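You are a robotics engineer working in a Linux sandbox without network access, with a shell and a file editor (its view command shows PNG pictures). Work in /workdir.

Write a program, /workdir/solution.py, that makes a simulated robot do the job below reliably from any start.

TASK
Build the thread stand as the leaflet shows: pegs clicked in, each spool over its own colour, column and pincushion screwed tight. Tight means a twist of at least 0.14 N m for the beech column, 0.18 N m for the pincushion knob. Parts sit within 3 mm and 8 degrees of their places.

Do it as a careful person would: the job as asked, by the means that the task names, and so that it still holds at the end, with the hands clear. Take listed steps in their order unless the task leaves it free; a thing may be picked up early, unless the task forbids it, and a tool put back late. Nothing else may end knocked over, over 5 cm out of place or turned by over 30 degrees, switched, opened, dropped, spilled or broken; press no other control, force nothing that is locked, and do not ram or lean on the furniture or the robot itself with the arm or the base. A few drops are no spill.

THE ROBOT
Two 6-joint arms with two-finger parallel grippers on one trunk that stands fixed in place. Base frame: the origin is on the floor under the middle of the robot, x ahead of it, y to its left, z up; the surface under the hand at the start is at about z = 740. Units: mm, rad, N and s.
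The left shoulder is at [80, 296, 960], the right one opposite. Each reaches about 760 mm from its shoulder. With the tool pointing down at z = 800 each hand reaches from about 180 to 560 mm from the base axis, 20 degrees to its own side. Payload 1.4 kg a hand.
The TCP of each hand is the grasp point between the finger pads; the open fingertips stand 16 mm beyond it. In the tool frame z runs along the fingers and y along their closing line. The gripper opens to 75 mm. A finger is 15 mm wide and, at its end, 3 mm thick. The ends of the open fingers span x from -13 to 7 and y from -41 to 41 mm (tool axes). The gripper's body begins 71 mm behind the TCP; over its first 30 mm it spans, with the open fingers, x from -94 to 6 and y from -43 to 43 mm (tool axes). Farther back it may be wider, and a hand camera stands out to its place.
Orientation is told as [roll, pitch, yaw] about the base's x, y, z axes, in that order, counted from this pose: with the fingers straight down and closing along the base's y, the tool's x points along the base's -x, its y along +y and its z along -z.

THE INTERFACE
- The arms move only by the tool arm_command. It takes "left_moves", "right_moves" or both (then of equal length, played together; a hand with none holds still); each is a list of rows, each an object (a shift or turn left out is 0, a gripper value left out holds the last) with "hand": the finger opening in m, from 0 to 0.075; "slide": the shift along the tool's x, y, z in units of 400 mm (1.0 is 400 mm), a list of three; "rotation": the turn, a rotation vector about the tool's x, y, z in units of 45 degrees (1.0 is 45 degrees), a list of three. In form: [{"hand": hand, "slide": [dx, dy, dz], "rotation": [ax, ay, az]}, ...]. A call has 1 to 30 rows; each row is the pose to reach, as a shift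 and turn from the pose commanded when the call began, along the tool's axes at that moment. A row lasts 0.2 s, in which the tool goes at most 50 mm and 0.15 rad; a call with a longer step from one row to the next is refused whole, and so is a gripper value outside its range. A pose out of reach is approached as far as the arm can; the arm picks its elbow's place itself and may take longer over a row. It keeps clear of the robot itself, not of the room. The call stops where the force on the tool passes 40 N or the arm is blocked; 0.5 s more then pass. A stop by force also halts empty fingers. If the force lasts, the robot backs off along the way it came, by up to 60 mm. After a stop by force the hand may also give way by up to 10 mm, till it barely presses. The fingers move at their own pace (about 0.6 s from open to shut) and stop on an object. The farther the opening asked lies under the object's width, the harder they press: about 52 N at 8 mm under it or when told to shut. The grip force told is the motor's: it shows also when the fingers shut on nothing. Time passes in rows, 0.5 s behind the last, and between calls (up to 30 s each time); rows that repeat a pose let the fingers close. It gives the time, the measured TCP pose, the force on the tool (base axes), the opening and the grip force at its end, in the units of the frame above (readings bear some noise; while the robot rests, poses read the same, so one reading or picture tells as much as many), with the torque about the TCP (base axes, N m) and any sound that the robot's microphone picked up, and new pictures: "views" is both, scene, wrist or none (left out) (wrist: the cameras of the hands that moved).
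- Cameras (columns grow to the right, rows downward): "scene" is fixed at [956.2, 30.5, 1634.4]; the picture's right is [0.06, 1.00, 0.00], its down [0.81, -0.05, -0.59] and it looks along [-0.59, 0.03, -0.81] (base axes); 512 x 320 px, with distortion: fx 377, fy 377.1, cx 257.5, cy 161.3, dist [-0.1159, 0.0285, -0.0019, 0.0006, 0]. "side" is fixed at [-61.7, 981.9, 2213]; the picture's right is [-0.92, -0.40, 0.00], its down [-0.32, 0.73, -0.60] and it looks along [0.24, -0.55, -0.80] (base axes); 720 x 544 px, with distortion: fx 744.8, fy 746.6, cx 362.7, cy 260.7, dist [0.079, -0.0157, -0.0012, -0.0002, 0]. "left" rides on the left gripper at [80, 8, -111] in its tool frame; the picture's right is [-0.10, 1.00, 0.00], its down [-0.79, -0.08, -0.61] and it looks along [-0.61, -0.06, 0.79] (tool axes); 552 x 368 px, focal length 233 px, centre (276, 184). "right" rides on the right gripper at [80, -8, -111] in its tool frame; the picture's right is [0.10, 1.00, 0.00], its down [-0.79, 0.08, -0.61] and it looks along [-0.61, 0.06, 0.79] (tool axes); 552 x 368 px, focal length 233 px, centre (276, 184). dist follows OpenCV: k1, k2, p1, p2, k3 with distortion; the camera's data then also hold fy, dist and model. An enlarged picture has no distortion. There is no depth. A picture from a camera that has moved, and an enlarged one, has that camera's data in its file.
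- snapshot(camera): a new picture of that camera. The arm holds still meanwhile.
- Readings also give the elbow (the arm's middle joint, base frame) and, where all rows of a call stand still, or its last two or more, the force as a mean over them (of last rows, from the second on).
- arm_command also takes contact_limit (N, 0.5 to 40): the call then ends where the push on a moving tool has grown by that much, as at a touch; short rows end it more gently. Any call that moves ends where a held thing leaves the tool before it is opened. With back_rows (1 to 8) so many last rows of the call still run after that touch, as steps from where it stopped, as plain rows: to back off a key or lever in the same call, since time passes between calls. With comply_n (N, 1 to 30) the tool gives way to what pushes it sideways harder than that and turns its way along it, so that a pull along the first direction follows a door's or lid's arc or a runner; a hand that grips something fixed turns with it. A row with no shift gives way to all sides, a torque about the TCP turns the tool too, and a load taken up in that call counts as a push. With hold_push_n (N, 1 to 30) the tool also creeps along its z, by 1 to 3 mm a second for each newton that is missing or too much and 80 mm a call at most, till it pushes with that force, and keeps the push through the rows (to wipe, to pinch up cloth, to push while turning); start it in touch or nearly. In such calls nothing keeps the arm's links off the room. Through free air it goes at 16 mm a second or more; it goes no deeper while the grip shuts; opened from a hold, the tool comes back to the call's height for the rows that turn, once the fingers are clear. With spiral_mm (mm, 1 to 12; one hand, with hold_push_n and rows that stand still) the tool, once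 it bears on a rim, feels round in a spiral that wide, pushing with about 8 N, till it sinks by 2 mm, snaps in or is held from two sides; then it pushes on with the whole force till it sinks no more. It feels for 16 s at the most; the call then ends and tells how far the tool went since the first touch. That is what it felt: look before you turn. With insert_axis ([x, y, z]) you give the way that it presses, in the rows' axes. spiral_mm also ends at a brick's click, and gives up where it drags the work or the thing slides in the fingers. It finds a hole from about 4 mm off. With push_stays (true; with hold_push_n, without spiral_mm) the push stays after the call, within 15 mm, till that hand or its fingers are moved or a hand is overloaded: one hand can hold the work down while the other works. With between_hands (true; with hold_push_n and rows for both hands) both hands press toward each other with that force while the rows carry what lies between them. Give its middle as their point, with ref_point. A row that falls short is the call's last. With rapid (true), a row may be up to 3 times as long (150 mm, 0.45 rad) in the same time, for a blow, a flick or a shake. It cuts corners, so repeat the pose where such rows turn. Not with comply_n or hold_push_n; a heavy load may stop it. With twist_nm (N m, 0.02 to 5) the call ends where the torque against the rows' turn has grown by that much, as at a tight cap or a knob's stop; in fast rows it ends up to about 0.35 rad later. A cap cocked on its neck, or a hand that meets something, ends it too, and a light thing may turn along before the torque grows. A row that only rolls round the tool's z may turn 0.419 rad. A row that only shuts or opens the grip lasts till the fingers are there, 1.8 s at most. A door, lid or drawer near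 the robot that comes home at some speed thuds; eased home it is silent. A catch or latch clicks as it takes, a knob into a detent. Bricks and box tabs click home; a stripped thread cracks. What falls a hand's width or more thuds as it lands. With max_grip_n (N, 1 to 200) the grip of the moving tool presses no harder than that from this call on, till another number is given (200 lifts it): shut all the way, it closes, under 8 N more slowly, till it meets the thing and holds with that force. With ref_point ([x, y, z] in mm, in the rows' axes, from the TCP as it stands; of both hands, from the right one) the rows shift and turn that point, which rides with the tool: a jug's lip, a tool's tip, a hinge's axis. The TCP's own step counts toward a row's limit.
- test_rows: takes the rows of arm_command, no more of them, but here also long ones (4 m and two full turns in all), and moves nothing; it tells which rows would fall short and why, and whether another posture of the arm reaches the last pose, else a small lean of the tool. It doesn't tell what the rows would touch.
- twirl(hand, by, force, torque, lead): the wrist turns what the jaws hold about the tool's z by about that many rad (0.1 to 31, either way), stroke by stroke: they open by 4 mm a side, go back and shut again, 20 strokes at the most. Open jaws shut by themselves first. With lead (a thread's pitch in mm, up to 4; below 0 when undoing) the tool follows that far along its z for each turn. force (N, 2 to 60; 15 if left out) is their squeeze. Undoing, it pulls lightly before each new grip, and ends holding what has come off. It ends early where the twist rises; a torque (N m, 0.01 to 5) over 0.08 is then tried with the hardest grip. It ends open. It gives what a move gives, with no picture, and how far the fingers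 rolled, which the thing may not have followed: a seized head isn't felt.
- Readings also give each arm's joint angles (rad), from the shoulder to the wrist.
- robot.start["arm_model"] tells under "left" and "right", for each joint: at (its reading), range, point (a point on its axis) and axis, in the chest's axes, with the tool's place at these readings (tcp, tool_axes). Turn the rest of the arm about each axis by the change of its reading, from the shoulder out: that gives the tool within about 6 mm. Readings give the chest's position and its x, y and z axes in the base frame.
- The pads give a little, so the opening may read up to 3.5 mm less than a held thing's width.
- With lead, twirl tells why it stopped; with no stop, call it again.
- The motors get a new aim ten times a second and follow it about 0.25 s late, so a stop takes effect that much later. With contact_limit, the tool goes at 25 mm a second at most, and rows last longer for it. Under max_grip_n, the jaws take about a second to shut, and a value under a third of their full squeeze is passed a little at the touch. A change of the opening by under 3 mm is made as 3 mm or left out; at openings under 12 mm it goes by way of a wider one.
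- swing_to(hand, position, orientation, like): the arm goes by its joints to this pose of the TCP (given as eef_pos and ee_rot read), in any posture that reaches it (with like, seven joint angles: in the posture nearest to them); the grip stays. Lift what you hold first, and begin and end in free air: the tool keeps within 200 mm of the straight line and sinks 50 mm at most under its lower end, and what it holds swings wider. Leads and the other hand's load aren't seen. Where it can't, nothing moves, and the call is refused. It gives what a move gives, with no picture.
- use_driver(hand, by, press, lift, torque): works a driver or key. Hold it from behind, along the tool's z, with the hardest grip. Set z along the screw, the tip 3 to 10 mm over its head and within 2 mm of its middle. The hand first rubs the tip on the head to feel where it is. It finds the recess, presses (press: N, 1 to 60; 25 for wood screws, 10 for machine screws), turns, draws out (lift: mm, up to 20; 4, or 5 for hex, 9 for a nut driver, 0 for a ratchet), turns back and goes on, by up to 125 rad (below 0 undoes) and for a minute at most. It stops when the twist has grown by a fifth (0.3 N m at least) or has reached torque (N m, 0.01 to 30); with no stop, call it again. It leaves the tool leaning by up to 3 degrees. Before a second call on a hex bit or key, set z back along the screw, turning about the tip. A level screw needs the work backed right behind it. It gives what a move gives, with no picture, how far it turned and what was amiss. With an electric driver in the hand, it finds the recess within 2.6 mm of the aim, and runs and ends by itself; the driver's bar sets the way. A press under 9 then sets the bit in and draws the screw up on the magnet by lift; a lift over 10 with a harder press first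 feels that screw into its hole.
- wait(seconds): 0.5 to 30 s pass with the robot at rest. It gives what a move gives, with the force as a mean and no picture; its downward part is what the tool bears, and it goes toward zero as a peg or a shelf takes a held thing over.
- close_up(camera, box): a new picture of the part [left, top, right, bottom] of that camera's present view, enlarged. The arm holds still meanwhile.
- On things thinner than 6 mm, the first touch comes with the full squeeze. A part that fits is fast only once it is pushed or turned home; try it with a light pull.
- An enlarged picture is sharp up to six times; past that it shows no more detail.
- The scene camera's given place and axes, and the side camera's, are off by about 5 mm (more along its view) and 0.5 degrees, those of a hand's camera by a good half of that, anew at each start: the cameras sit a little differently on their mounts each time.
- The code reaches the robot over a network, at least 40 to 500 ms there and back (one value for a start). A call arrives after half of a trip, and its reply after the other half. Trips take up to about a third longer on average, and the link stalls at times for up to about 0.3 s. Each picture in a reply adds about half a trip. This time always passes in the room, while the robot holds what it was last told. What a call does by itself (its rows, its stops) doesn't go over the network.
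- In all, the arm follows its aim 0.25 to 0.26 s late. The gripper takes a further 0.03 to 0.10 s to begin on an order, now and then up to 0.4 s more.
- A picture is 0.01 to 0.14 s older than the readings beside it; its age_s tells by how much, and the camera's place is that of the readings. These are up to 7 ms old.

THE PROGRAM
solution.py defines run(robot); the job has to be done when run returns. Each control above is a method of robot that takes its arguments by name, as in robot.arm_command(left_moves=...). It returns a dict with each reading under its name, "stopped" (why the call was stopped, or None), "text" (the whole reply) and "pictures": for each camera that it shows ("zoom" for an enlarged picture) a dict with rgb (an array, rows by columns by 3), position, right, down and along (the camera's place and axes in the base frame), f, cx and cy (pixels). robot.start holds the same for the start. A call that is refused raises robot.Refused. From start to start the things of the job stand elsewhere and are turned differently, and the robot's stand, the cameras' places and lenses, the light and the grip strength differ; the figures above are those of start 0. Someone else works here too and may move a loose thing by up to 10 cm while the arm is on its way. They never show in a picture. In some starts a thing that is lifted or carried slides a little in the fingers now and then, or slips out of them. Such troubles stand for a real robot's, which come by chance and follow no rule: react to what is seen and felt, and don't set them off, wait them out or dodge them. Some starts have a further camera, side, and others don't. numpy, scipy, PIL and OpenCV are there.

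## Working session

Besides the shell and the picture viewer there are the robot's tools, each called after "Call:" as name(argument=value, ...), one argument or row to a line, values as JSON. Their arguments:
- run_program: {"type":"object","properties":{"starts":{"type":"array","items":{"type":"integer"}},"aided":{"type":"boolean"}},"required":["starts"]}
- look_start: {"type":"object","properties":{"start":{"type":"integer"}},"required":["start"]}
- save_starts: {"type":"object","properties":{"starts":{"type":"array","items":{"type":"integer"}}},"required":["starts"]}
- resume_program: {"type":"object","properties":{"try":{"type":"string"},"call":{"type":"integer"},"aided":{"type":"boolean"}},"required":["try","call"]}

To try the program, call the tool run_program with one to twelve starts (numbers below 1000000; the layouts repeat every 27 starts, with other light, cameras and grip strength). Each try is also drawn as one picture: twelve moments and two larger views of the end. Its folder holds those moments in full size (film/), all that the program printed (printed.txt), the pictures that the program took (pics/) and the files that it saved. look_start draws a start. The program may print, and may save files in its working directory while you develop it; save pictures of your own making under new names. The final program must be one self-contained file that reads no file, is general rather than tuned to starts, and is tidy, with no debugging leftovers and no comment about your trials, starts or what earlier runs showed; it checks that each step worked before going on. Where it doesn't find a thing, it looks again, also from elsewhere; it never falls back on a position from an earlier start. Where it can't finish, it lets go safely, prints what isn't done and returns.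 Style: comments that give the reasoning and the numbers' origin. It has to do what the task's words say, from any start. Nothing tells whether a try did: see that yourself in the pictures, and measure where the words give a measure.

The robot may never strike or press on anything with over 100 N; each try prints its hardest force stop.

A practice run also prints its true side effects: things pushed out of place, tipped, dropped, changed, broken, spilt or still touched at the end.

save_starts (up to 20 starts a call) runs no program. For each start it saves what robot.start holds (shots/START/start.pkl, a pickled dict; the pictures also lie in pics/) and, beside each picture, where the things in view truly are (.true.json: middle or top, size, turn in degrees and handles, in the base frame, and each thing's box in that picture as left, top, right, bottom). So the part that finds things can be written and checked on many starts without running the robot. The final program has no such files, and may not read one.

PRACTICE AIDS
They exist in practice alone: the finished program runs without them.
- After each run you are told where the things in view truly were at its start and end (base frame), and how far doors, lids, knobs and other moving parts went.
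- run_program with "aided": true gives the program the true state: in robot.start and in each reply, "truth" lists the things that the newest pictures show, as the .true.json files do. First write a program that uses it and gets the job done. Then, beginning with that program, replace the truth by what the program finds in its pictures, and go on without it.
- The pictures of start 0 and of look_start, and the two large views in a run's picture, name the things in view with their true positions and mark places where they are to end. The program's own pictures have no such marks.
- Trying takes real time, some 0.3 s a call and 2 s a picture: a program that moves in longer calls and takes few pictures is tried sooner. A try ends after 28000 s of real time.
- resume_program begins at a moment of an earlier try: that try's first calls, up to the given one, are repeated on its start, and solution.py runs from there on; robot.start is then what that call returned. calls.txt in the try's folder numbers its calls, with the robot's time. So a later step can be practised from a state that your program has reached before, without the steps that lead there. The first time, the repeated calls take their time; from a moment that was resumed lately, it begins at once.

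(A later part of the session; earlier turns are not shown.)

View /workdir/v/m.png

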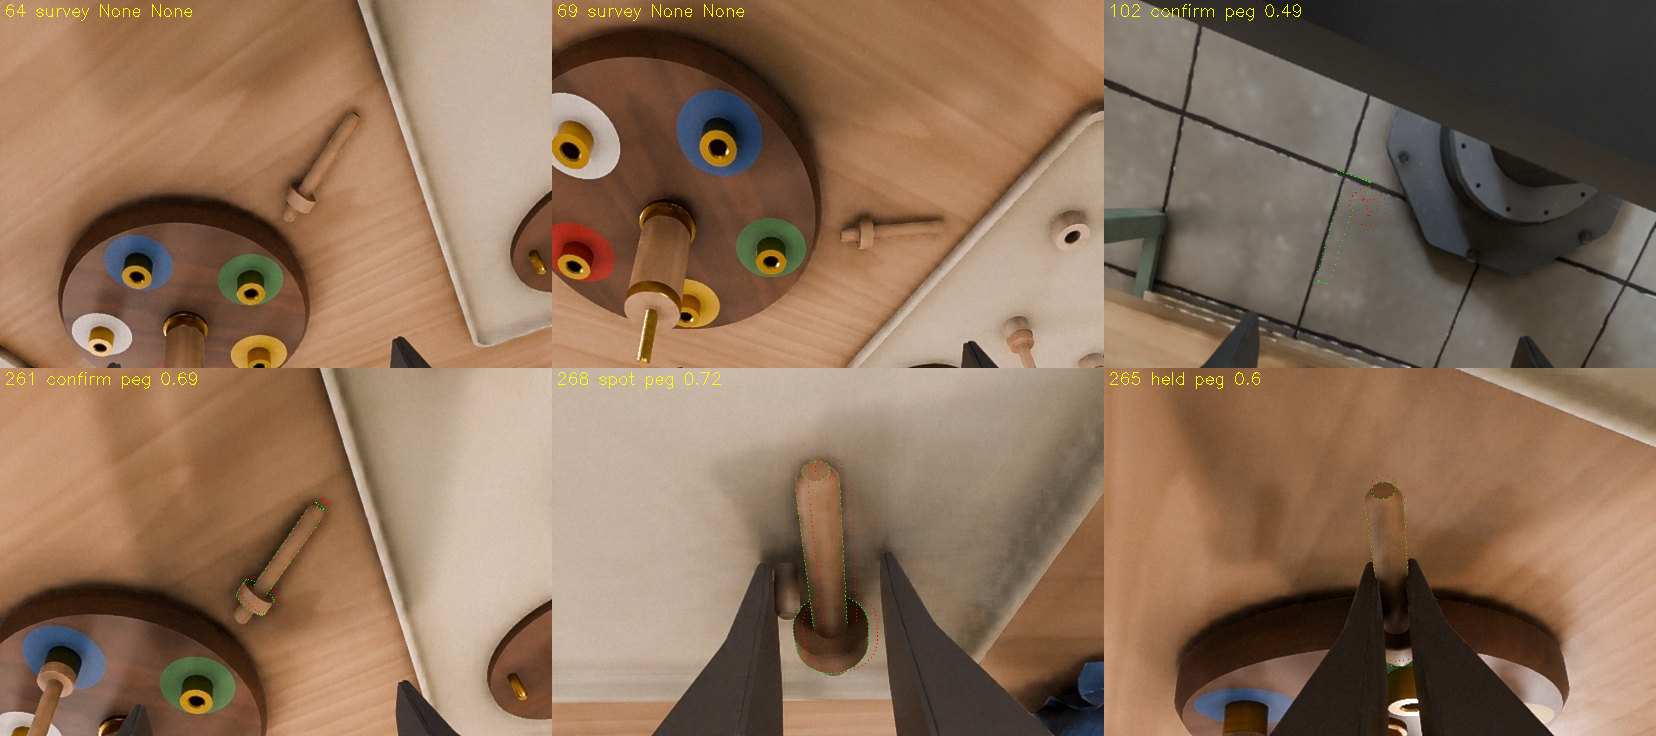

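```bash
cd /workdir && wc -l src/*.py && cat src/p3_parts.py && cat src/p6_find.py
```

```text
    83 src/dev.py
    27 src/e1.py
    26 src/e2.py
    24 src/e3.py
    35 src/e4.py
    31 src/e5.py
    28 src/e6.py
    66 src/exp_lib.py
   173 src/p1_geometry.py
   315 src/p2_arm.py
   304 src/p3_parts.py
   253 src/p4_vision.py
   288 src/p5_bench.py
   182 src/p6_find.py
   217 src/p7_plan.py
   385 src/p8_skills.py
   181 src/p9_job.py
    83 src/vis0.py
    13 src/x_body.py
    79 src/x_col.py
    41 src/x_lib.py
    29 src/x_lying.py
    44 src/x_peg.py
    43 src/x_photo.py
    28 src/x_side.py
    28 src/x_survey.py
     8 src/x_tmp.py
    59 src/x_touch.py
  3073 total


# ---------------------------------------------------------------------------------------- the parts

class Shape:
    """A thing as upright cylinders: rows of x, y, radius, bottom, top, each with its marks.

    The marks say which edges show in a picture: t the top rim, f its far half (a rounded rim shows little
    or no edge on its near side), b the bottom rim, s the two sides, d the outline of a dome. A cylinder
    without height is a hole's mouth or a painted disc.
    """

    def __init__(self, *layers):
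        self.solids = np.array([(0, 0, *layer[:3]) for layer in layers], float).reshape(-1, 5)
        self.marks = [layer[3] for layer in layers]

    def plus(self, other, *places):
        """This shape together with a copy of another at each place."""
        whole = Shape()
        whole.solids = np.vstack([self.solids] + [other.solids + (x, y, 0, z, z) for x, y, z in places])
        whole.marks = self.marks + other.marks * len(places)
        return whole

    @classmethod
    def of(cls, things, frame):
        """The shape of several things that stand about upright, together, in the axes of a frame."""
        whole = cls()
        whole.solids = np.vstack([moved(thing.kind.shape.solids, inv(frame) @ thing.pose) for thing in things])
        whole.marks = [marks for thing in things for marks in thing.kind.shape.marks]
        return whole

    def eccentric(self):
        """This shape with only those edges that tell how it is turned."""
        shape = copy(self)
        shape.marks = [marks if solid[:2].round().any() else "" for marks, solid in zip(self.marks, self.solids)]
        return shape

    @property
    def radius(self):
        return (norm(self.solids[:, :2], axis=1) + self.solids[:, 2]).max()

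    @property
    def top(self):
        return self.solids[:, 4].max()

    def rims(self):
        """Points round the top and the bottom of each cylinder."""
        return np.vstack([np.c_[(x, y) + circle(radius, int(radius) + 4), np.full(int(radius) + 4, z)]
                          for x, y, radius, bottom, top in self.solids for z in (bottom, top)])

    def edges(self, eye, step):
        """Points, step apart, on the edges as seen from eye, and the edges' directions there."""
        found = []
        for (x, y, radius, bottom, top), marks in zip(self.solids, self.marks):
            count = max(10, int(2 * np.pi * radius / step))
            ring = np.c_[circle(1.0, count), np.zeros(count)]
            towards = eye - (x, y, bottom)
            for mark, z, arc in (("b", bottom, ring), ("t", top, ring), ("f", top, ring[ring @ towards < radius])):
                if mark in marks:
                    found.append(((x, y, z) + radius * arc, np.cross(Z, arc)))
            if "s" in marks and norm(towards[:2]) > 1.2 * radius:
                count = max(2, int(0.7 * (top - bottom) / step))
                rise = np.outer((np.arange(count) + 0.5) / count * (top - bottom), Z)
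                for side in (1, -1):
                    angle = np.arctan2(towards[1], towards[0]) + side * np.arccos(radius / norm(towards[:2]))
                    foot = np.array([x + radius * np.cos(angle), y + radius * np.sin(angle), bottom])
                    found.append((foot + rise, np.tile(side * Z, (count, 1))))
            if "d" in marks:
                # Scaled to a unit ball, the outline is the circle where the sight lines touch.
                scale = np.array([radius, radius, top - bottom])
                far = norm(towards / scale)
                axes = np.linalg.svd((towards / scale)[None])[2]
                points = towards / scale / far ** 2 + np.sqrt(1 - 1 / far ** 2) * ring[:, :2] @ axes[1:]
                upper = points[:, 2] > 0
                found.append(((x, y, bottom) + points[upper] * scale, np.cross(towards / scale, points[upper]) * scale))
        directions = np.vstack([directions for _, directions in found])
        return np.vstack([points for points, _ in found]), directions / norm(directions, axis=1)[:, None]


def moved(solids, pose):
    """The cylinders taken along to a pose; they stay upright."""
    low, high = (carry(pose, solids[:, [0, 1, column]]) for column in (3, 4))
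    return np.c_[low[:, :2], solids[:, 2], low[:, 2], high[:, 2]]


def blocked(points, eye, solids):
    """Which sight lines from the points to eye pass through one of the upright cylinders."""
    solids = solids[solids[:, 4] > solids[:, 3]] + (0, 0, -0.15, 0.15, -0.15)   # no face hides its own rim
    sight = eye - points
    offset = points[:, None, :2] - solids[:, :2]
    flat = (sight[:, :2] ** 2).sum(1)[:, None] + 1e-9
    middle = -(offset * sight[:, None, :2]).sum(2) / flat
    square = middle ** 2 - ((offset ** 2).sum(2) - solids[:, 2] ** 2) / flat
    half = np.sqrt(np.maximum(square, 0))
    low, high = ((solids[:, column] - points[:, 2:]) / (sight[:, 2:] + 1e-9) for column in (3, 4))
    enters = np.maximum(np.maximum(middle - half, np.minimum(low, high)), 0)
    leaves = np.minimum(np.minimum(middle + half, np.maximum(low, high)), 1)
    return (enters < leaves).any(1)


def gap(points, solids):
    """The least distance from a cloud of points (or from each of a stack of clouds) to the cylinders."""
    least = np.full(points.shape[:-2], 1000.0)
    for x, y, radius, bottom, top in solids:
        beside = np.hypot(points[..., 0] - x, points[..., 1] - y) - radius
        beyond = np.maximum(points[..., 2] - top, bottom - points[..., 2])
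        distance = np.hypot(np.maximum(beside, 0), np.maximum(beyond, 0)) + np.minimum(np.maximum(beside, beyond), 0)
        least = np.minimum(least, distance.min(-1))
    return least


class Kind:
    """What is the same for all things of one sort."""

    def __init__(self, name, shape, count, width=0.0, hold=0.0, lead=0.0, drop=0.0, twist=0.0,
                 foot=743.0, sides=0, band=None, reversible=False):
        self.name, self.shape, self.count = name, shape, count
        self.width, self.hold = width, hold      # across where it is gripped; how high the pads take it
        self.lead, self.drop = lead, drop        # how high over its seat it meets its pin, and is let go
        self.reach = shape.top - hold + 19       # how far the fingers go down round it
        self.twist = twist                       # what counts as tight, if it is screwed on
        self.foot = foot                         # the height in the room at which it stands
        self.sides = sides                       # in how many positions it looks alike; 0 for round things
        self.band = band                         # radius, bottom and top of its coloured part
        self.reversible = reversible             # either end may be up

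    def least_turn(self, angle):
        """The least turn that looks the same on it as this one."""
        return np.angle(np.exp(1j * self.sides * angle)) / max(self.sides, 1)

    def attitudes(self, tilts):
        """Its poses on the ground at the origin, tilted by these angles towards all sides."""
        spins = about(Z, np.arange(0, 2 * np.pi / self.sides, 0.5) if self.sides else np.zeros(1))
        poses = []
        for tilt in tilts:
            ways = np.arange(0, 2 * np.pi if tilt else 0.1, np.pi / (6 if self.shape.top < 30 else 12))
            if self.reversible and tilt == np.pi / 2:
                ways = ways[ways < np.pi - 0.01]
            if self is PEG and tilt == np.pi / 2:
                tilt += np.arctan((9 - 3.5) / 48)            # a peg lies on its collar and its tip
            pose = about(Y, tilt) @ shift(-self.shape.top / 2 * Z)
            pose[2, 3] -= carry(pose, self.shape.rims())[:, 2].min()
            poses.extend((about(Z, ways)[:, None] @ pose @ spins).reshape(-1, 4, 4))
        return np.array(poses)


class Thing:
    """A thing stands by itself or rides on a host: an arm, or the part that it is mounted on."""

    def __init__(self, kind, pose, colour=None):
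        self.kind, self.colour = kind, colour
        self.host, self.own = None, pose          # own is the pose in the host's axes
        self.home = None                          # where it belongs in those axes, once it is mounted
        self.slots = None                         # its place among the calibration's unknowns
        self.failed = []                          # the closing lines of the grips that didn't get it

    def __str__(self):
        return f"{self.colour} {self.kind.name}" if self.colour else self.kind.name

    @property
    def pose(self):
        return self.own if self.host is None else self.host.pose @ self.own

    @pose.setter
    def pose(self, pose):
        self.own = pose if self.host is None else inv(self.host.pose) @ pose

    def attach(self, host):
        pose, self.host, self.slots = self.pose, host, None
        self.pose = pose

    @property
    def mounted(self):
        return isinstance(self.host, Thing)

    @property
    def place(self):
        return self.pose[:3, 3]

    @property
    def middle(self):
        return carry(self.pose, self.kind.shape.top / 2 * Z[None])[0]

    @property
    def ground(self):
        """The point under its middle, as high as its lowest."""
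        return np.r_[self.middle[:2], carry(self.pose, self.kind.shape.rims())[:, 2].min()]

    @property
    def upright(self):
        return tilt_of(self.pose) < 0.1

    def solids(self):
        """Its cylinders in the room; a thing that lies is covered by a row of upright ones."""
        if self.upright:
            return moved(self.kind.shape.solids, self.pose)
        slices = np.array([(x, y, radius, z, z) for x, y, radius, bottom, top in self.kind.shape.solids
                           for z in np.linspace(bottom, top, int((top - bottom) / max(radius, 4)) + 2)])
        return moved(slices, self.pose) + np.outer(slices[:, 2] * np.sin(tilt_of(self.pose)), (0, 0, 0, -1, 1))


# The sizes were measured in close pictures from several sides. A part's origin is the middle of its
# foot; the base's is the middle of its top face.
TABLE, TRAY, RIM = 740.0, 744.0, 760.0     # the heights of the table, and of a tray's floor and rim
HOME = 3.0                                 # a part that stands less than this above its seat is home
WORK_AREA = ((160, 760), (-660, 660))      # in x and y: as far as the arms reach on the table
# The discs' and threads' colours in the hand cameras, as logarithms of red and of blue over green.
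HUES = {"red": (0.97, -0.27), "yellow": (0.22, -1.05), "green": (-0.3, -0.41), "blue": (-0.36, 0.3), "white": (0.02, -0.03)}
SOCKETS = np.c_[circle(62.0, 5), np.zeros(5)]
SHELF_PINS = np.c_[circle(35.0, 3), np.zeros(3)]

BASE = Kind("base", Shape((89.8, -22.4, -4.2, "b"), (86, -4.2, -0.4, "t"),
                          (15.8, -0.4, 3.1, "bt"), (3, 3.1, 17.7, "s"))
            .plus(Shape((21.5, 0, 0, "t"), (8.8, 0, 12.3, "bts"), (4.05, 12.1, 12.1, "t")), *SOCKETS),
            1, foot=762.6, sides=5)
COLUMN = Kind("column", Shape((13.5, 0, 8, "bs"), (13.5, 8, 62.6, "bs"), (13.5, 62.6, 70.6, "bts"),
                              (2.85, 70.6, 102.5, "bs"), (1.85, 102.5, 104.5, "t")),
              1, width=27.0, hold=42.0, lead=14.4, drop=4.5, twist=0.14)
PEG = Kind("peg", Shape((4, 0, 11.1, ""), (8.92, 11.1, 18.7, "bfs"), (4, 18.7, 64, "s"), (2.43, 64, 67.2, "tf")),
           5, width=8.0, hold=30.0, lead=11.0, foot=746.8)
SPOOL = Kind("spool", Shape((14.95, 0, 3, "bt"), (14.48, 5.8, 37, "bs"), (14.95, 37, 39, "b"),
                            (14.95, 40, 40, "t"), (5.52, 40, 40, "t"), (4.57, 39.05, 39.05, "t")),
             5, width=29.0, hold=25.0, lead=48.2, drop=4.0, band=(14.5, 9, 33), reversible=True)
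SHELF = Kind("shelf", Shape((47, 0, 6.9, "bt"), (11, 6.9, 22, "bts"), (3.8, 22, 22, "t"))
             .plus(Shape((2.57, 6.9, 23, "s"), (1.67, 23, 25.7, "t")), *SHELF_PINS),
             1, width=22.0, hold=17.0, lead=34.0, drop=2.0, sides=3)
BOBBIN = Kind("bobbin", Shape((10.47, 0, 1.05, "bt"), (9.85, 1.05, 11.05, "s"), (10.47, 11.05, 11.45, "b"),
                              (10.47, 12, 12, "t"), (3.9, 12, 12, "t"), (3.25, 11.35, 11.35, "t")),
              3, width=21.0, hold=6.0, lead=18.8, drop=4.0, band=(9.9, 2.5, 8), reversible=True)
THREAD = Shape((10.47, 0, 1.05, "t"), (9.85, 1.05, 11.05, "s"), (10.47, 11.05, 12, "b"))     # that of a bobbin
CUSHION = Kind("pincushion", Shape((12, 0, 3.7, ""), (20, 3.7, 17.8, "bts"), (19, 17.8, 24.7, "b"), (19.4, 21.7, 38.7, "d")),
               1, width=40.0, hold=13.0, lead=12.0, drop=5.5, twist=0.18, band=(19.4, 21, 28))
PARTS = (COLUMN, PEG, SPOOL, SHELF, BOBBIN, CUSHION)


# ---------------------------------------------------------------------------------------- the hand's bulk
# In the tool's axes, from the robot's description and from pictures of one hand taken by the other.

FINGER_Z = (15.5, 0, -10, -20, -26, -44, -56)
FINGER_FRONT = (-6, -19, -28, -38, -45, -68, -90)
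FINGER_BACK = 6.0                                      # this edge is straight
FINGER_THICK = (3, 6, 7.5, 12, 15, 27, 27)
BOXES = (((-94, 10), (-45, 45), (-150, -60)),          # the gripper's body
         ((10, 70), (-10, 10), (-135, -118)),          # the camera's bracket
         ((62, 108), (-30, 30), (-143, -98)))          # the camera


class Fingertips(Shape):
    """The outline of both fingertips as their own camera sees them."""

    CORNERS = np.array([(4.85, 7.15, -10.3), (5, 2.57, 14.85), (4.25, 0.05, 15.05), (-6.2, 0, 14.85), (-20.65, 0, -1.45)])
    radius, top = 20.0, 15.0

    def __init__(self, opening):
        super().__init__()
        corners = self.CORNERS + opening / 2 * Y
        self.lines = [line for side in (corners, corners * (1, -1, 1)) for line in zip(side, side[1:])]

    def edges(self, eye, step):
        counts = [max(3, int(norm(end - start) / step)) for start, end in self.lines]
        return (np.vstack([np.linspace(*line, 2 * count + 1)[1::2] for line, count in zip(self.lines, counts)]),
                np.repeat([(end - start) / norm(end - start) for start, end in self.lines], counts, axis=0))


def finger_points(opening, step=6.0):
    points = []
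    for z in np.linspace(FINGER_Z[0], FINGER_Z[-1], int(72 / step) + 1):
        front, thick = (np.interp(-z, np.negative(FINGER_Z), values) for values in (FINGER_FRONT, FINGER_THICK))
        across = np.linspace(0, thick, int(thick / step / 1.5) + 2) + opening / 2
        layer = grid(np.linspace(FINGER_BACK, front, int((FINGER_BACK - front) / step) + 2), across, [z])
        rim = np.isin(layer[:, 0], (FINGER_BACK, front)) | np.isin(layer[:, 1], across[[0, -1]])
        points.append(layer[rim])
    return np.vstack(points)


def box_points(limits, step=11.0):
    points = grid(*(np.linspace(low, high, int((high - low) / step) + 2) for low, high in limits))
    return points[(points[:, 2] == limits[2][1]) | np.isin(points[:, 0], limits[0])]


@lru_cache(maxsize=32)
def hand_points(opening):
    finger = finger_points(opening)
    return np.vstack([finger, finger * (1, -1, 1), *map(box_points, BOXES)])


def hand_faces(opening):
    """The faces of the convex pieces that can stand in the hand camera's sight."""
    finger = finger_points(opening, 12.0)
    pieces = [piece * (1, side, 1) for side in (1, -1) for piece in (finger[finger[:, 2] > -21], finger[finger[:, 2] < -19])]
    pieces.append(grid((-94, 12), (-62, 62), (-150, -68)))
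    return [np.unique(ConvexHull(piece).equations.round(6), axis=0) for piece in pieces]


def behind_hand(points, eye, faces):
    """Which sight lines, in the tool's axes, pass through the hand."""
    hidden = np.zeros(len(points), bool)
    for planes in faces:
        start, end = points @ planes[:, :3].T + planes[:, 3] - 0.3, eye @ planes[:, :3].T + planes[:, 3] - 0.3
        crossing = start / (start - end + 1e-12)
        enters = np.where(start > 0, np.where(end > 0, np.inf, crossing), 0).max(1)
        leaves = np.where((end > 0) & (start <= 0), crossing, 1).min(1)
        hidden |= enters < leaves
    return hidden


# ---------------------------------------------------------------------------------------- finding things

def disc_hues(bench, view):
    """The colours round the five sockets of the base; None where one is hidden."""
    pose, stand = bench.base.pose, bench.stand
    eye, solids = carry(inv(pose), view.eye[None])[0], Shape.of(stand, pose).solids
    rings = np.c_[circle(18.5, 24), np.zeros(24)] + SOCKETS[:, None]
    return [view.hue(carry(pose, ring[~blocked(ring, eye, solids)]), bench.solids(*stand)) for ring in rings]


def orient(bench, view, sighting):
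    """The base looks alike from five sides, but for its colours: turns a sighting to match them, if they show."""
    bench.base.pose = sighting.pose
    hues = disc_hues(bench, view)
    if bench.discs is None:
        if any(hue is None for hue in hues):
            return False
        distances = norm(np.array(hues)[:, None] - np.array(list(HUES.values())), axis=2)
        bench.discs = [list(HUES)[index] for index in linear_sum_assignment(distances ** 2)[1]]
    poses, mismatches = sighting.pose @ about(Z, np.arange(5) * 2 * np.pi / 5), []
    for bench.base.pose in poses:
        errors = [norm(hue - HUES[name]) for hue, name in zip(disc_hues(bench, view), bench.discs) if hue is not None]
        mismatches.append(np.mean(errors) if len(errors) > 1 else np.inf)
    note("   orient", np.round(100 * np.array(mismatches)))  #dev
    bench.base.pose = sighting.pose = poses[np.argmin(mismatches)]
    return np.isfinite(min(mismatches))


def find_base(bench, arm):
    """Searches the base round where it was."""
    base, last, floor = bench.base, bench.base.pose, bench.floor
    bench.floor = max(floor, bench.top + 15)                  # the stand may be anywhere
    try:
        for aside, yaw in ((0, 0), (0, 0.8), (200, 0), (-200, 0), (0, -0.8)):
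            base.pose = shift(aside * Y) @ last
            bench.face(arm, base.place, 400, yaw, 0.3)
            view = bench.look(arm, base, 150)
            sighting = bench.sight_base(view, 150)
            seen(view, "find", base, sighting)  #dev
            if bench.credible(view, BASE, sighting) and orient(bench, view, sighting) and bench.learn(view, base, sighting):
                last = base.pose
                return
        raise Missing("the base can't be found")
    finally:
        base.pose, bench.floor = last, floor


def calibrate(bench, arm):
    """Shows an arm's camera the base from five very different postures, which brings out the arm's errors."""
    find_base(bench, arm)
    if np.isinf(bench.leaflet):
        bench.leaflet = bench.base.place[0] + 190          # it stands a hand's width or more behind the base
    for distance, yaw, lean in ((290, -1.1, 0), (290, 1.1, 0), (280, 0, -0.5), (300, 0, 0.55)):
        bench.face(arm, bench.base.place, distance, yaw, lean)
        bench.sight_fingers(arm)
        if not bench.spot_base(arm, 40):
            find_base(bench, arm)
    hues = disc_hues(bench, bench.look(arm, bench.base, 0))
    # Yellow is left out: how much blue it shows depends on the exposure.
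    casts = [hue - HUES[name] for hue, name in zip(hues, bench.discs) if hue is not None and name != "yellow"]
    arm.cast = arm.cast + np.median(casts or [(0, 0)], axis=0)


def overview(bench, arm, x, y, yaw=0.0):
    """A picture of the table 150 mm round a place."""
    target = np.array([x, y, TRAY])
    bench.face(arm, target, 360, yaw, 0.25)
    view = View.take(arm, np.c_[circle(150, 8), np.zeros(8)] + target)
    seen(view, "survey")  #dev
    return view


def overviews(bench, arm, yaw=0.0):
    """Overlapping pictures of all that an arm can reach on its half of the table."""
    for x, y in ((430, 90), (590, 90), (590, 290), (590, 490), (430, 490), (430, 290), (280, 90), (280, 290), (280, 490)):
        try:
            if x < bench.leaflet + 50:
                yield overview(bench, arm, x, y * arm.sign, yaw)
        except Setback as setback:
            print(setback)


def candidates(bench, views, kinds, tilt, least):
    """What may be loose parts of these kinds in the views, the likeliest first."""
    found, solids = [], bench.solids()
    for view in views:
        view.refresh()
        for kind in kinds:
            for sighting in sweep(view, kind, kind.attitudes([tilt]), solids, kind.count + 2):
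                hue = view.band_hue(kind, sighting.pose, solids)
                # The leaflet's pictures look like parts, too.
                if sighting.quality > least and (kind is SPOOL or reddish(hue)) and sighting.pose[0, 3] < bench.leaflet + 80:
                    found.append((sighting.quality, Thing(kind, sighting.pose, colour_of(kind, hue))))
    return [thing for _, thing in sorted(found, key=lambda one: -one[0])]


def colour_of(kind, hue):
    return min(HUES, key=lambda name: norm(hue - HUES[name])) if kind is SPOOL and hue is not None else None


def welcome(bench, thing):
    """Whether a part that has been sighted is one of those still missing, in a place that is free."""
    alike = [other for other in bench.things if other.kind is thing.kind and other.colour == thing.colour]
    missing = len(alike) < (bool(thing.colour) if thing.kind is SPOOL else thing.kind.count)
    axis = carry(thing.pose, np.outer((0.2, 0.5, 0.8), thing.kind.shape.top * Z))
    return missing and gap(axis, bench.solids()) > min(0.7 * thing.kind.shape.radius, 0.4 * thing.kind.width)


def survey(bench):
    """Calibrates both arms and notes all parts that stand upright. Each is looked at closely before it is taken."""
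    views = []
    for arm in bench.arms[::-1]:
        calibrate(bench, arm)
        views.extend(overviews(bench, arm))
    # A peg is little more than two parallel lines, as a tray's rim or a chair's leg are; so it has to score higher.
    for thing in (candidates(bench, views, [PEG], 0.0, bench.CREDIBLE + 0.2)
                  + candidates(bench, views, [kind for kind in PARTS if kind is not PEG], 0.0, bench.CREDIBLE + 0.06)):
        thing.pose = shift(thing.place) @ about(Z, yaw_of(thing.pose))
        if welcome(bench, thing):
            bench.things.append(thing)
            note("found", thing, thing.place, truth_of(bench, thing))  #dev
    for kind in PARTS:
        while sum(thing.kind is kind for thing in bench.things) < kind.count and gather(bench, views, kind, None):
            pass
    bench.floor = TRAY + 30                                # above the trays' rims and whatever else may lie about
    bench.surveyed = True


def confirm(bench, thing):
    """Takes close looks at a likely part, in whatever way it may stand, lean or lie. Two of them have to agree."""
    kind, arm, sighted = thing.kind, bench.nearest_arm(thing.place), False
    for yaw, lean in ((0.0, 0.15), (0.9, 0.4), (-0.9, 0.3)):
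        middle = thing.middle
        try:
            bench.face(arm, middle, 220 + kind.shape.top / 2, yaw, lean)
        except Setback:
            continue
        if sighted and bench.spot(arm, thing, 8):
            return True
        view = View.take(arm, middle + (max(kind.shape.radius, kind.shape.top / 2) + 16) * grid(*[(-1, 1)] * 3))
        view, shape = view.suited(kind, thing.pose)
        starts = shift([*middle[:2], TRAY - 1]) @ kind.attitudes([0.0, 0.4, 0.8, np.pi / 2])
        sighting = search(view, shape, [thing.pose, *starts], grid(span(12, 1.5), span(12, 1.5), [0]),
                          spread((10, 10, 6), 0.2), bench.solids(), tries=8, sides=kind.sides)
        seen(view, "confirm", thing, sighting)  #dev
        if sighting.support > bench.CREDIBLE + 0.05 and bench.credible(view, kind, sighting):
            thing.colour = colour_of(kind, view.band_hue(kind, sighting.pose, bench.solids()))
            sighted = bench.learn(view, thing, sighting)
        elif yaw and not sighted:
            break
    return False


def gather(bench, views, kind, colour):
    """Takes a close look at what may be a missing part in the views. Tells whether one that is wanted is found."""
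    for tilt in [0.0, np.pi / 2] + [0.55] * (kind is BOBBIN):        # a bobbin may lean on a tray's rim
        tried = []
        for thing in candidates(bench, views, [kind], tilt, bench.CREDIBLE - 0.1):
            if len(tried) < 3 and welcome(bench, thing) and all(norm(thing.middle - place) > 15 for place in tried):
                tried.append(thing.middle)
                if confirm(bench, thing) and welcome(bench, thing):
                    bench.things.append(thing)
                    note("hunted", thing, thing.place, np.degrees(tilt_of(thing.pose)), truth_of(bench, thing))  #dev
                    if colour in (None, thing.colour):
                        return True
    return False


def hunt(bench, kind, colour, near=None):
    """Searches for a missing part: round a place if one is given, then everywhere, then from other sides."""
    def rounds():
        if near is not None:
            for yaw in (0.0, 1.0):
                yield [overview(bench, bench.nearest_arm(near), *near[:2], yaw)]
        for yaw in (0.0, 0.9):
            for arm in sorted(bench.arms, key=lambda arm: arm is not bench.working):
                yield list(overviews(bench, arm, yaw))

    if not any(gather(bench, views, kind, colour) for views in rounds()):
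        raise Missing(f"no {Thing(kind, None, colour)} can be found")
```

```bash
cd /workdir && cat src/p7_plan.py && cat src/p9_job.py
```

```text
# ---------------------------------------------------------------------------------------- choosing grips

YAWS = np.radians(np.arange(0, 360, 10))
LEANS = np.radians(np.arange(-80, 91, 10))
PICK_PLAY, RELEASE_PLAY = 16.0, 10.0      # the fingers open this much wider than the part


class Seat:
    """Where a part is to go: a place on the base, or on the part of another seat."""

    def __init__(self, kind, under, place, colour=None, yaw=0.0):
        self.kind, self.under, self.own, self.colour = kind, under, shift(place) @ about(Z, yaw), colour
        self.part, self.done = None, False       # a part that is on it may still have to be pressed or screwed
        self.doubted = False                     # whether the part under it has had a second check

    def __str__(self):
        return str(Thing(self.kind, None, self.colour))

    @property
    def host(self):
        return self.under.part if isinstance(self.under, Seat) else self.under

    @property
    def pose(self):
        return self.host.pose @ self.own

    @property
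    def skew(self):
        """How far its part is turned from the way it is to stand."""
        return self.kind.least_turn(yaw_of(inv(self.pose) @ self.part.pose))

    def takes(self, thing):
        return thing.kind is self.kind and thing.colour == self.colour and not thing.mounted


class Hold:
    """A way to hold a thing: with which arm, how the thing then sits in the tool's axes, and at what cost."""

    def __init__(self, cost, thing, arm, lean, grasp):
        self.cost, self.thing, self.arm, self.lean, self.grasp = cost, thing, arm, lean, grasp


def pad(lean):
    """The point of the pads that goes onto a part's axis, set so that a leaning axis stays between them."""
    return np.array([4 * np.sin(lean) - 0.7, 0.0, 11.0])


def grips(kind, lean, yaws=YAWS):
    """The tool's poses round a part, in the part's axes. The fingertips' corners stay above its foot."""
    corners = carry(hand_turn(0.0, lean), grid((FINGER_FRONT[0], FINGER_BACK), [0], FINGER_Z[:1]) - pad(lean))
    return shift(max(kind.hold, 1 - corners[:, 2].min()) * Z) @ hand_turn(yaws, lean) @ shift(-pad(lean))


def flip(kind):
    return shift(kind.shape.top * Z) @ about(X, np.pi)


def lean_cost(lean):
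    """A leaning hand needs more room, sees less and aims worse."""
    return (lean / 0.5) ** 2


def slant_cost(tools):
    """Half the cost of each pose's lean, as a part is taken at one pose and left at another."""
    return lean_cost(np.pi - tilt_of(tools)) / 2


def rate(bench, arm, tools, opening, solids, watch, rise):
    """The cost of working at each of these poses; infinite where the arm can't or the hand doesn't fit.

    Costs of up to about 4 each are laid on little room, on a blocked view of the points to watch, on
    joints near their limits, there or rise mm higher, on coming near the leaflet, and on fingers whose
    sloping side lies low enough to catch a tray's rim. Each mishap makes the poses like its own dearer.
    """
    cost = np.full(len(tools), np.inf)
    margins = arm.margin(shift(np.outer((0, rise), Z))[:, None] @ tools) + [[0], [0.06]]
    able = margins.min(0) > 0
    if able.any():
        tools, q = tools[able], arm.joints(tools[able])
        room = bench.clearance(tools, hand_points(opening), solids, min(TRAY, watch[:, 2].min()))
        raking = np.maximum(tools[:, 2, 0], 0) * (carry(tools, pad(0)[None])[:, 0, 2] < RIM)
        hidden = np.array([blocked(watch, eye, solids + (0, 0, 2.5, 0, 0)).mean() for eye in (tools @ arm.lens)[:, :3, 3]])
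        cost[able] = (np.where(room > 2, 4 * np.maximum(1 - room / 14, 0) ** 2, np.inf) + 4 * hidden
                      + 2 * (np.maximum(1 - margins[:, able] / 0.35, 0) ** 2).sum(0) + 0.1 * q[:, ROLL] ** 2
                      + bench.overhang(tools) / 30 + 6 * raking)
        for mishap in bench.mishaps:
            steps = difference(tools, mishap)
            cost[able] += 1.5 * np.exp(-((steps / (40, 40, np.inf, 0.4, 0.4, 0.4)) ** 2).sum(1))
    return cost


def rate_picks(bench, arm, thing, lean):
    """The grips on a loose thing at one lean, as the tool's poses in the thing's axes, and their costs."""
    kind, own = thing.kind, grips(thing.kind, lean, YAWS if thing.upright else np.r_[YAWS, YAWS + YAWS[1] / 2])
    if kind.reversible and not thing.upright:
        own = np.concatenate([own, flip(kind) @ own])
    tools, rims = thing.pose @ own, carry(thing.pose, kind.shape.rims())
    cost = rate(bench, arm, tools, kind.width + PICK_PLAY, bench.solids(thing), rims[::4], kind.reach) + slant_cost(tools)
    able = np.isfinite(cost)
    if able.any():
        # The hand has to keep off the rest of the part. A fingertip may just touch the ground beside it.
        points = hand_points(kind.width + 8)
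        sunk = np.maximum(rims[:, 2].min() - 1 - carry(tools[able], points)[..., 2].min(1), 0)
        cost[able] += np.where((gap(carry(own[able], points), kind.shape.solids) > 1.5) & (sunk < 2), 2 * sunk, np.inf)
    for closing in thing.failed:
        likeness = tools[:, :3, 1] @ closing
        cost += 4 * likeness ** 8 + 2 * likeness ** 9
    return own, cost


def rate_places(bench, arm, kind, grasp, pose):
    """The tool's poses that set a part, held as grasp says, on a seat at this pose, and their costs."""
    tools = pose @ about(Z, YAWS) @ inv(grasp)
    watch = carry(pose, np.c_[circle(kind.shape.radius + 3, 8), np.full(8, kind.lead + 1)])
    cost = rate(bench, arm, shift(kind.drop * Z) @ tools, kind.width + RELEASE_PLAY, bench.solids(arm.held), watch, kind.lead + 15)
    return tools, cost + slant_cost(tools) + 2 * abs(kind.least_turn(YAWS))


def rate_rests(bench, arm, part, grasp, place, lying):
    """The tool's poses that stand or lay a part on a place, and their costs.

    To stand, it may be let go tilted by up to 0.77 of its tipping angle; it then drops onto its foot by
    itself. It lies best with its foot away from the shoulder, as a hand that leans outward can then take it.
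    """
    kind, tools = part.kind, hand_turn(*grid(YAWS, LEANS).T)
    poses = tools @ grasp
    middles, lowest = poses[:, :3, 3] + kind.shape.top / 2 * poses[:, :3, 2], carry(poses, kind.shape.rims())[..., 2].min(1)
    tools = shift(place + Z - np.c_[middles[:, :2], lowest]) @ tools
    outward = (place - arm.mount[:3, 3]) * (1, 1, 0)
    cosines = poses[:, :3, 2] @ (-outward / norm(outward) if lying else Z)
    errors = np.arccos(np.clip(abs(cosines) if kind.reversible else cosines, -1, 1))
    able = abs(poses[:, 2, 2]) < 0.2 if lying else errors < 0.77 * np.arctan(2 * kind.shape.solids[0, 2] / kind.shape.top)
    cost = np.full(len(tools), np.inf)
    if able.any():
        cost[able] = rate(bench, arm, tools[able], kind.width + RELEASE_PLAY, bench.solids(part), place[None] + 5 * Z, 30)
    return tools, cost + slant_cost(tools) + 4 * errors


def holds(bench, things):
    """All ways to hold one of these things, the cheapest first."""
    found = [Hold(0.0, thing, thing.host, None, thing.own) for thing in things if thing.host]
    for thing in () if found else things:
        for arm in bench.free_arms:
            for lean in LEANS:
                own, cost = rate_picks(bench, arm, thing, lean)
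                if np.isfinite(cost.min()):
                    cost += 0.3 * (arm is not bench.working)
                    found.append(Hold(cost.min(), thing, arm, lean, upended(thing.kind, inv(own[cost.argmin()]))))
    return sorted(found, key=lambda hold: hold.cost)


def upended(kind, grasp):
    """A part that is alike at both ends has its foot at the end that points away from the hand."""
    return grasp @ flip(kind) if kind.reversible and grasp[2, 2] > 0 else grasp


def cheapest(options, rating):
    """The least sum of a hold's cost and of the costs that rating gives for it, and that hold."""
    best = (np.inf, None)
    for hold in options:
        if hold.cost < best[0]:
            best = min(best, (hold.cost + rating(hold)[1].min(), hold), key=lambda one: one[0])
    return best


def transfers(bench, seats, options):
    """For each seat that can be filled: the least cost, the hold for it and the seat; the cheapest first."""
    found = [(*cheapest([hold for hold in options if seat.takes(hold.thing)],
                        lambda hold: rate_places(bench, hold.arm, seat.kind, hold.grasp, seat.pose)), seat)
             for seat in seats]
    return sorted((one for one in found if one[1]), key=lambda one: one[0])


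def rate_grips(bench, arm, part, lean):
    """The tool's poses round a mounted part at one lean, and their costs."""
    tools, kind = shift(part.place) @ grips(part.kind, lean), part.kind
    return tools, rate(bench, arm, tools, kind.width + RELEASE_PLAY, bench.solids(part), part.place[None] + 200 * Z, kind.reach)


def best_grip(bench, part, angle=0.0):
    """How to grip a mounted part so that it can be turned by an angle: the arm, the lean and the hand's yaw."""
    ways = []
    for arm in bench.free_arms:
        for lean in LEANS:
            tools, cost = rate_grips(bench, arm, part, lean)
            turned = shift(part.place) @ grips(part.kind, lean, YAWS + angle)
            cost[(arm.margin(turned) < 0) | (abs(arm.joints(turned) - arm.joints(tools))[:, ROLL] > 2)] = np.inf
            ways.append((cost.min() + lean_cost(lean) + 0.3 * (arm is not bench.working), arm, lean, YAWS[cost.argmin()]))
    cost, *way = min(ways, key=lambda way: way[0])
    if np.isinf(cost):
        raise Setback(f"no hand can grip the {part}")
    return way


def best_stroke(bench, part):
    """How to turn a mounted part clockwise: the arm, the lean, and the hand's first and last yaw."""
    best = (np.inf, None)
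    for arm in bench.free_arms:
        for lean in sorted(LEANS, key=abs):
            if lean_cost(lean) > best[0]:
                break
            tools, costs = rate_grips(bench, arm, part, lean)
            able = costs < 5
            # A step from one yaw to the next is no step if the roll joint would have to go right round.
            roll = arm.joints(tools)[:, ROLL]
            steps = able & np.roll(able, 1) & (abs(roll - np.roll(roll, 1)) < 1)
            runs = [np.cumprod(np.roll(steps, -first - 1)[::-1]).sum() for first in range(len(YAWS))]
            first, angle = YAWS[np.argmax(runs)], min(max(runs) * YAWS[1], 3.0)
            spare = (max(runs) * YAWS[1] - angle) / 2
            if angle:
                cost = 4 / angle + lean_cost(lean) + 0.3 * (arm is not bench.working)
                best = min(best, (cost, (arm, lean, first - spare, first - spare - angle)), key=lambda one: one[0])
    if best[1] is None:
        raise Setback(f"no hand can turn the {part}")
    return best[1]


# ---------------------------------------------------------------------------------------- the job

EASY = 5.0          # a transfer that costs more than this is worth turning the base for
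SKEW = 0.035        # the shelf is left turned by no more than this: a quarter of the 8 degrees allowed
PAYLOAD = 13.7      # a hand may bear 1.4 kg
PATIENCE = 14       # the steps that may pass without a part being finished


def leaflet(bench):
    """All seats in the leaflet's order. The heights are those of the faces that the parts come to rest on."""
    colours = bench.discs or list(HUES)
    column = Seat(COLUMN, bench.base, 3.3 * Z)
    pegs = [Seat(PEG, bench.base, socket + 1.3 * Z) for socket in SOCKETS]
    spools = [Seat(SPOOL, peg, 19 * Z, colour) for peg, colour in zip(pegs, colours)]
    # In the leaflet's view from above, one of the shelf's pins is opposite the red spool.
    shelf = Seat(SHELF, column, 70.6 * Z, yaw=np.pi + 2 * np.pi / 5 * colours.index("red"))
    bobbins = [Seat(BOBBIN, shelf, pin + 6.9 * Z) for pin in SHELF_PINS]
    return [column, *pegs, *spools, shelf, *bobbins, Seat(CUSHION, column, 92.6 * Z)]


def helpful_turn(bench, seats, options, present):
    """The least turn of the base that makes a seat easy, or else the one that helps most; None if none helps."""
    pose, best = bench.base.pose, (present - 2, None)
    for angle in np.arange(0.3, 2 * np.pi, 0.3):
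        bench.base.pose = pose @ about(Z, -angle)
        found = transfers(bench, seats, options)
        if found and found[0][0] < best[0] - 0.3:
            best = (found[0][0], angle)
        if best[1] and best[0] < EASY - 2:
            break
    bench.base.pose = pose
    return best[1]


def vacancies(bench, thing):
    """The flat places that are free for a part. The one where it has fallen over is among them."""
    radius, solids = thing.kind.shape.radius, bench.solids(thing)
    places = [place for place, size in bench.vacant if size > radius - 6 and gap(place[None] + 5 * Z, solids) > radius + 10]
    if thing.host:
        return places
    return [place for place in places if norm(place - thing.place) > 30] if thing.upright else [thing.ground, *places]


def stop_over(bench, seats, options):
    """Stands a part that can't go straight to its seat on the vacant place from which it goes on best.

    A part that can't be stood up either is laid down anew, in a way that is handier.
    """
    ways = []
    for lying in (True,) if seats[0].kind is PEG else (False, True):
        for thing in {hold.thing for hold in options if not (lying and hold.thing.upright)}:
            for place in vacancies(bench, thing):
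                cost, hold = cheapest([hold for hold in options if hold.thing is thing],
                                      lambda hold: rate_rests(bench, hold.arm, thing, hold.grasp, place, lying))
                if hold and lying:                   # a hand that leans far is at ease 550 mm from its shoulder
                    ways.append((cost + abs(norm((place - hold.arm.mount[:3, 3])[:2]) - 550) / 50, hold, place, lying))
                elif hold:
                    onward = transfers(bench, seats, holds(bench, [Thing(thing.kind, shift(place), thing.colour)]))
                    ways.append((cost + (onward[0][0] if onward else 20), hold, place, lying))
        if ways:
            break
    else:
        raise Setback(f"no way is found to bring the {seats[0]} to its place")
    _, hold, place, lying = min(ways, key=lambda way: way[0])
    note("stop over", hold.thing, hold.arm.side, hold.lean, place, lying)  #dev
    if not hold.arm.held:
        pick(bench, hold)
        bench.gauge(hold.arm)
    rest_on(bench, hold.arm, place, lying)


def finish(bench, seat):
    """Makes sure that a part which has been put on is home, and tight if it is screwed."""
    if seat.kind.twist:
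        screw(bench, seat)
    if excess(bench, bench.working, seat) >= HOME:
        if seat.kind.twist:
            raise Setback(f"the {seat} is tight but not down")
        press_home(bench, seat)
    else:
        seat.done = True
        print(f"The {seat} is on.")


def advance(bench, seats):
    """Takes one step towards filling the open seats of the kind that comes first."""
    kind = next(seat.kind for seat in seats if not seat.done)
    shelf = next(seat for seat in seats if seat.kind is SHELF)
    seats = [seat for seat in seats if seat.kind is kind and not seat.done]
    for seat in seats:
        if seat.part:
            return finish(bench, seat)
    if kind is CUSHION and abs(shelf.skew) > SKEW and not bench.working.held:
        note("true up", np.degrees(shelf.skew))  #dev
        return true_up(bench, shelf)
    things = [thing for thing in bench.things if any(seat.takes(thing) for seat in seats)]
    if not things:
        return hunt(bench, kind, seats[0].colour)
    options = holds(bench, things)
    # A part that has to be held at more than 45 degrees is first stood up; a peg can't stand.
    direct = [hold for hold in options if kind is PEG or hold.grasp[2, 2] < -0.7]
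    found = transfers(bench, seats, direct)
    note("PLAN", kind.name, now(), [(round(cost, 1), hold.arm.side, hold.lean and round(np.degrees(hold.lean))) for cost, hold, _ in found])  #dev
    easy = [one for one in found if one[0] < EASY]
    if direct and not easy and kind in (PEG, SPOOL) and bench.heft < PAYLOAD:
        angle = helpful_turn(bench, seats, direct, found[0][0] if found else np.inf)
        if angle:
            note("turn base", angle)  #dev
            return turn_base(bench, next(thing for thing in bench.things if thing.kind is COLUMN), angle)
    if not found:
        return stop_over(bench, seats, options)
    _, hold, seat = easy[-1] if easy else found[0]        # the hardest first, while it has few neighbours
    if not hold.arm.held:
        pick(bench, hold)
    put(bench, hold.arm, seat)


def recover(bench):
    """After a setback: takes the working hand up into free air, and searches for what it has lost.

    A part with which nothing works out is put back, to be taken in another way.
    """
    arm = bench.working
    if arm is None:
        return
    bench.mishaps.append(bench.approached)
    arm.relax()
    lost = arm.held if arm.held and arm.opening < arm.held.kind.width / 2 else None
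    if lost:
        lost.attach(None)
        arm.held = None
    withdraw(bench, arm)
    if lost:
        miss(bench, lost)
    if arm.held and len(bench.mishaps) % 6 == 0:
        bench.mishaps += [arm.source] * 2
        set_down(bench, arm, arm.source)


def persist(bench, step, finished):
    """Repeats a step, with a recovery after each setback, till finished() holds. Tells whether it came to that."""
    patience, shaken, bench.mishaps = PATIENCE, False, []
    while patience > 0 and not finished():
        try:
            if shaken:
                shaken = False
                recover(bench)
            step()
            patience -= 1
        except (Setback, bench.Refused) as setback:
            print(f"Setback: {setback}.")
            note("SETBACK", setback, now())  #dev
            patience, shaken = patience - getattr(setback, "weight", 1), True
    return finished()


def clear_away(bench):
    """Puts back what is still held and takes both hands away from the stand."""
    for arm in sorted(bench.arms, key=lambda arm: arm is not bench.working):
        withdraw(bench, arm)
        if arm.held:
            set_down(bench, arm, arm.source)
        bench.park(arm)
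    bench.clear = True


def run(robot):
    robot = spy(robot)  #dev
    bench = Bench(robot)
    watch(bench)  #dev
    ready = persist(bench, lambda: survey(bench), lambda: bench.surveyed)
    seats = leaflet(bench)
    for count in range(1, len(seats) + 1):
        ready = ready and persist(bench, lambda: advance(bench, seats), lambda: sum(seat.done for seat in seats) >= count)
        ready = ready and not enough(bench, seats)  #dev
    persist(bench, lambda: clear_away(bench), lambda: bench.clear)
    left = [str(seat) for seat in seats if not seat.done]
    print("Not done: " + ", ".join(left) + "." if left else "The thread stand is built.")
    note("END", now())  #dev
```

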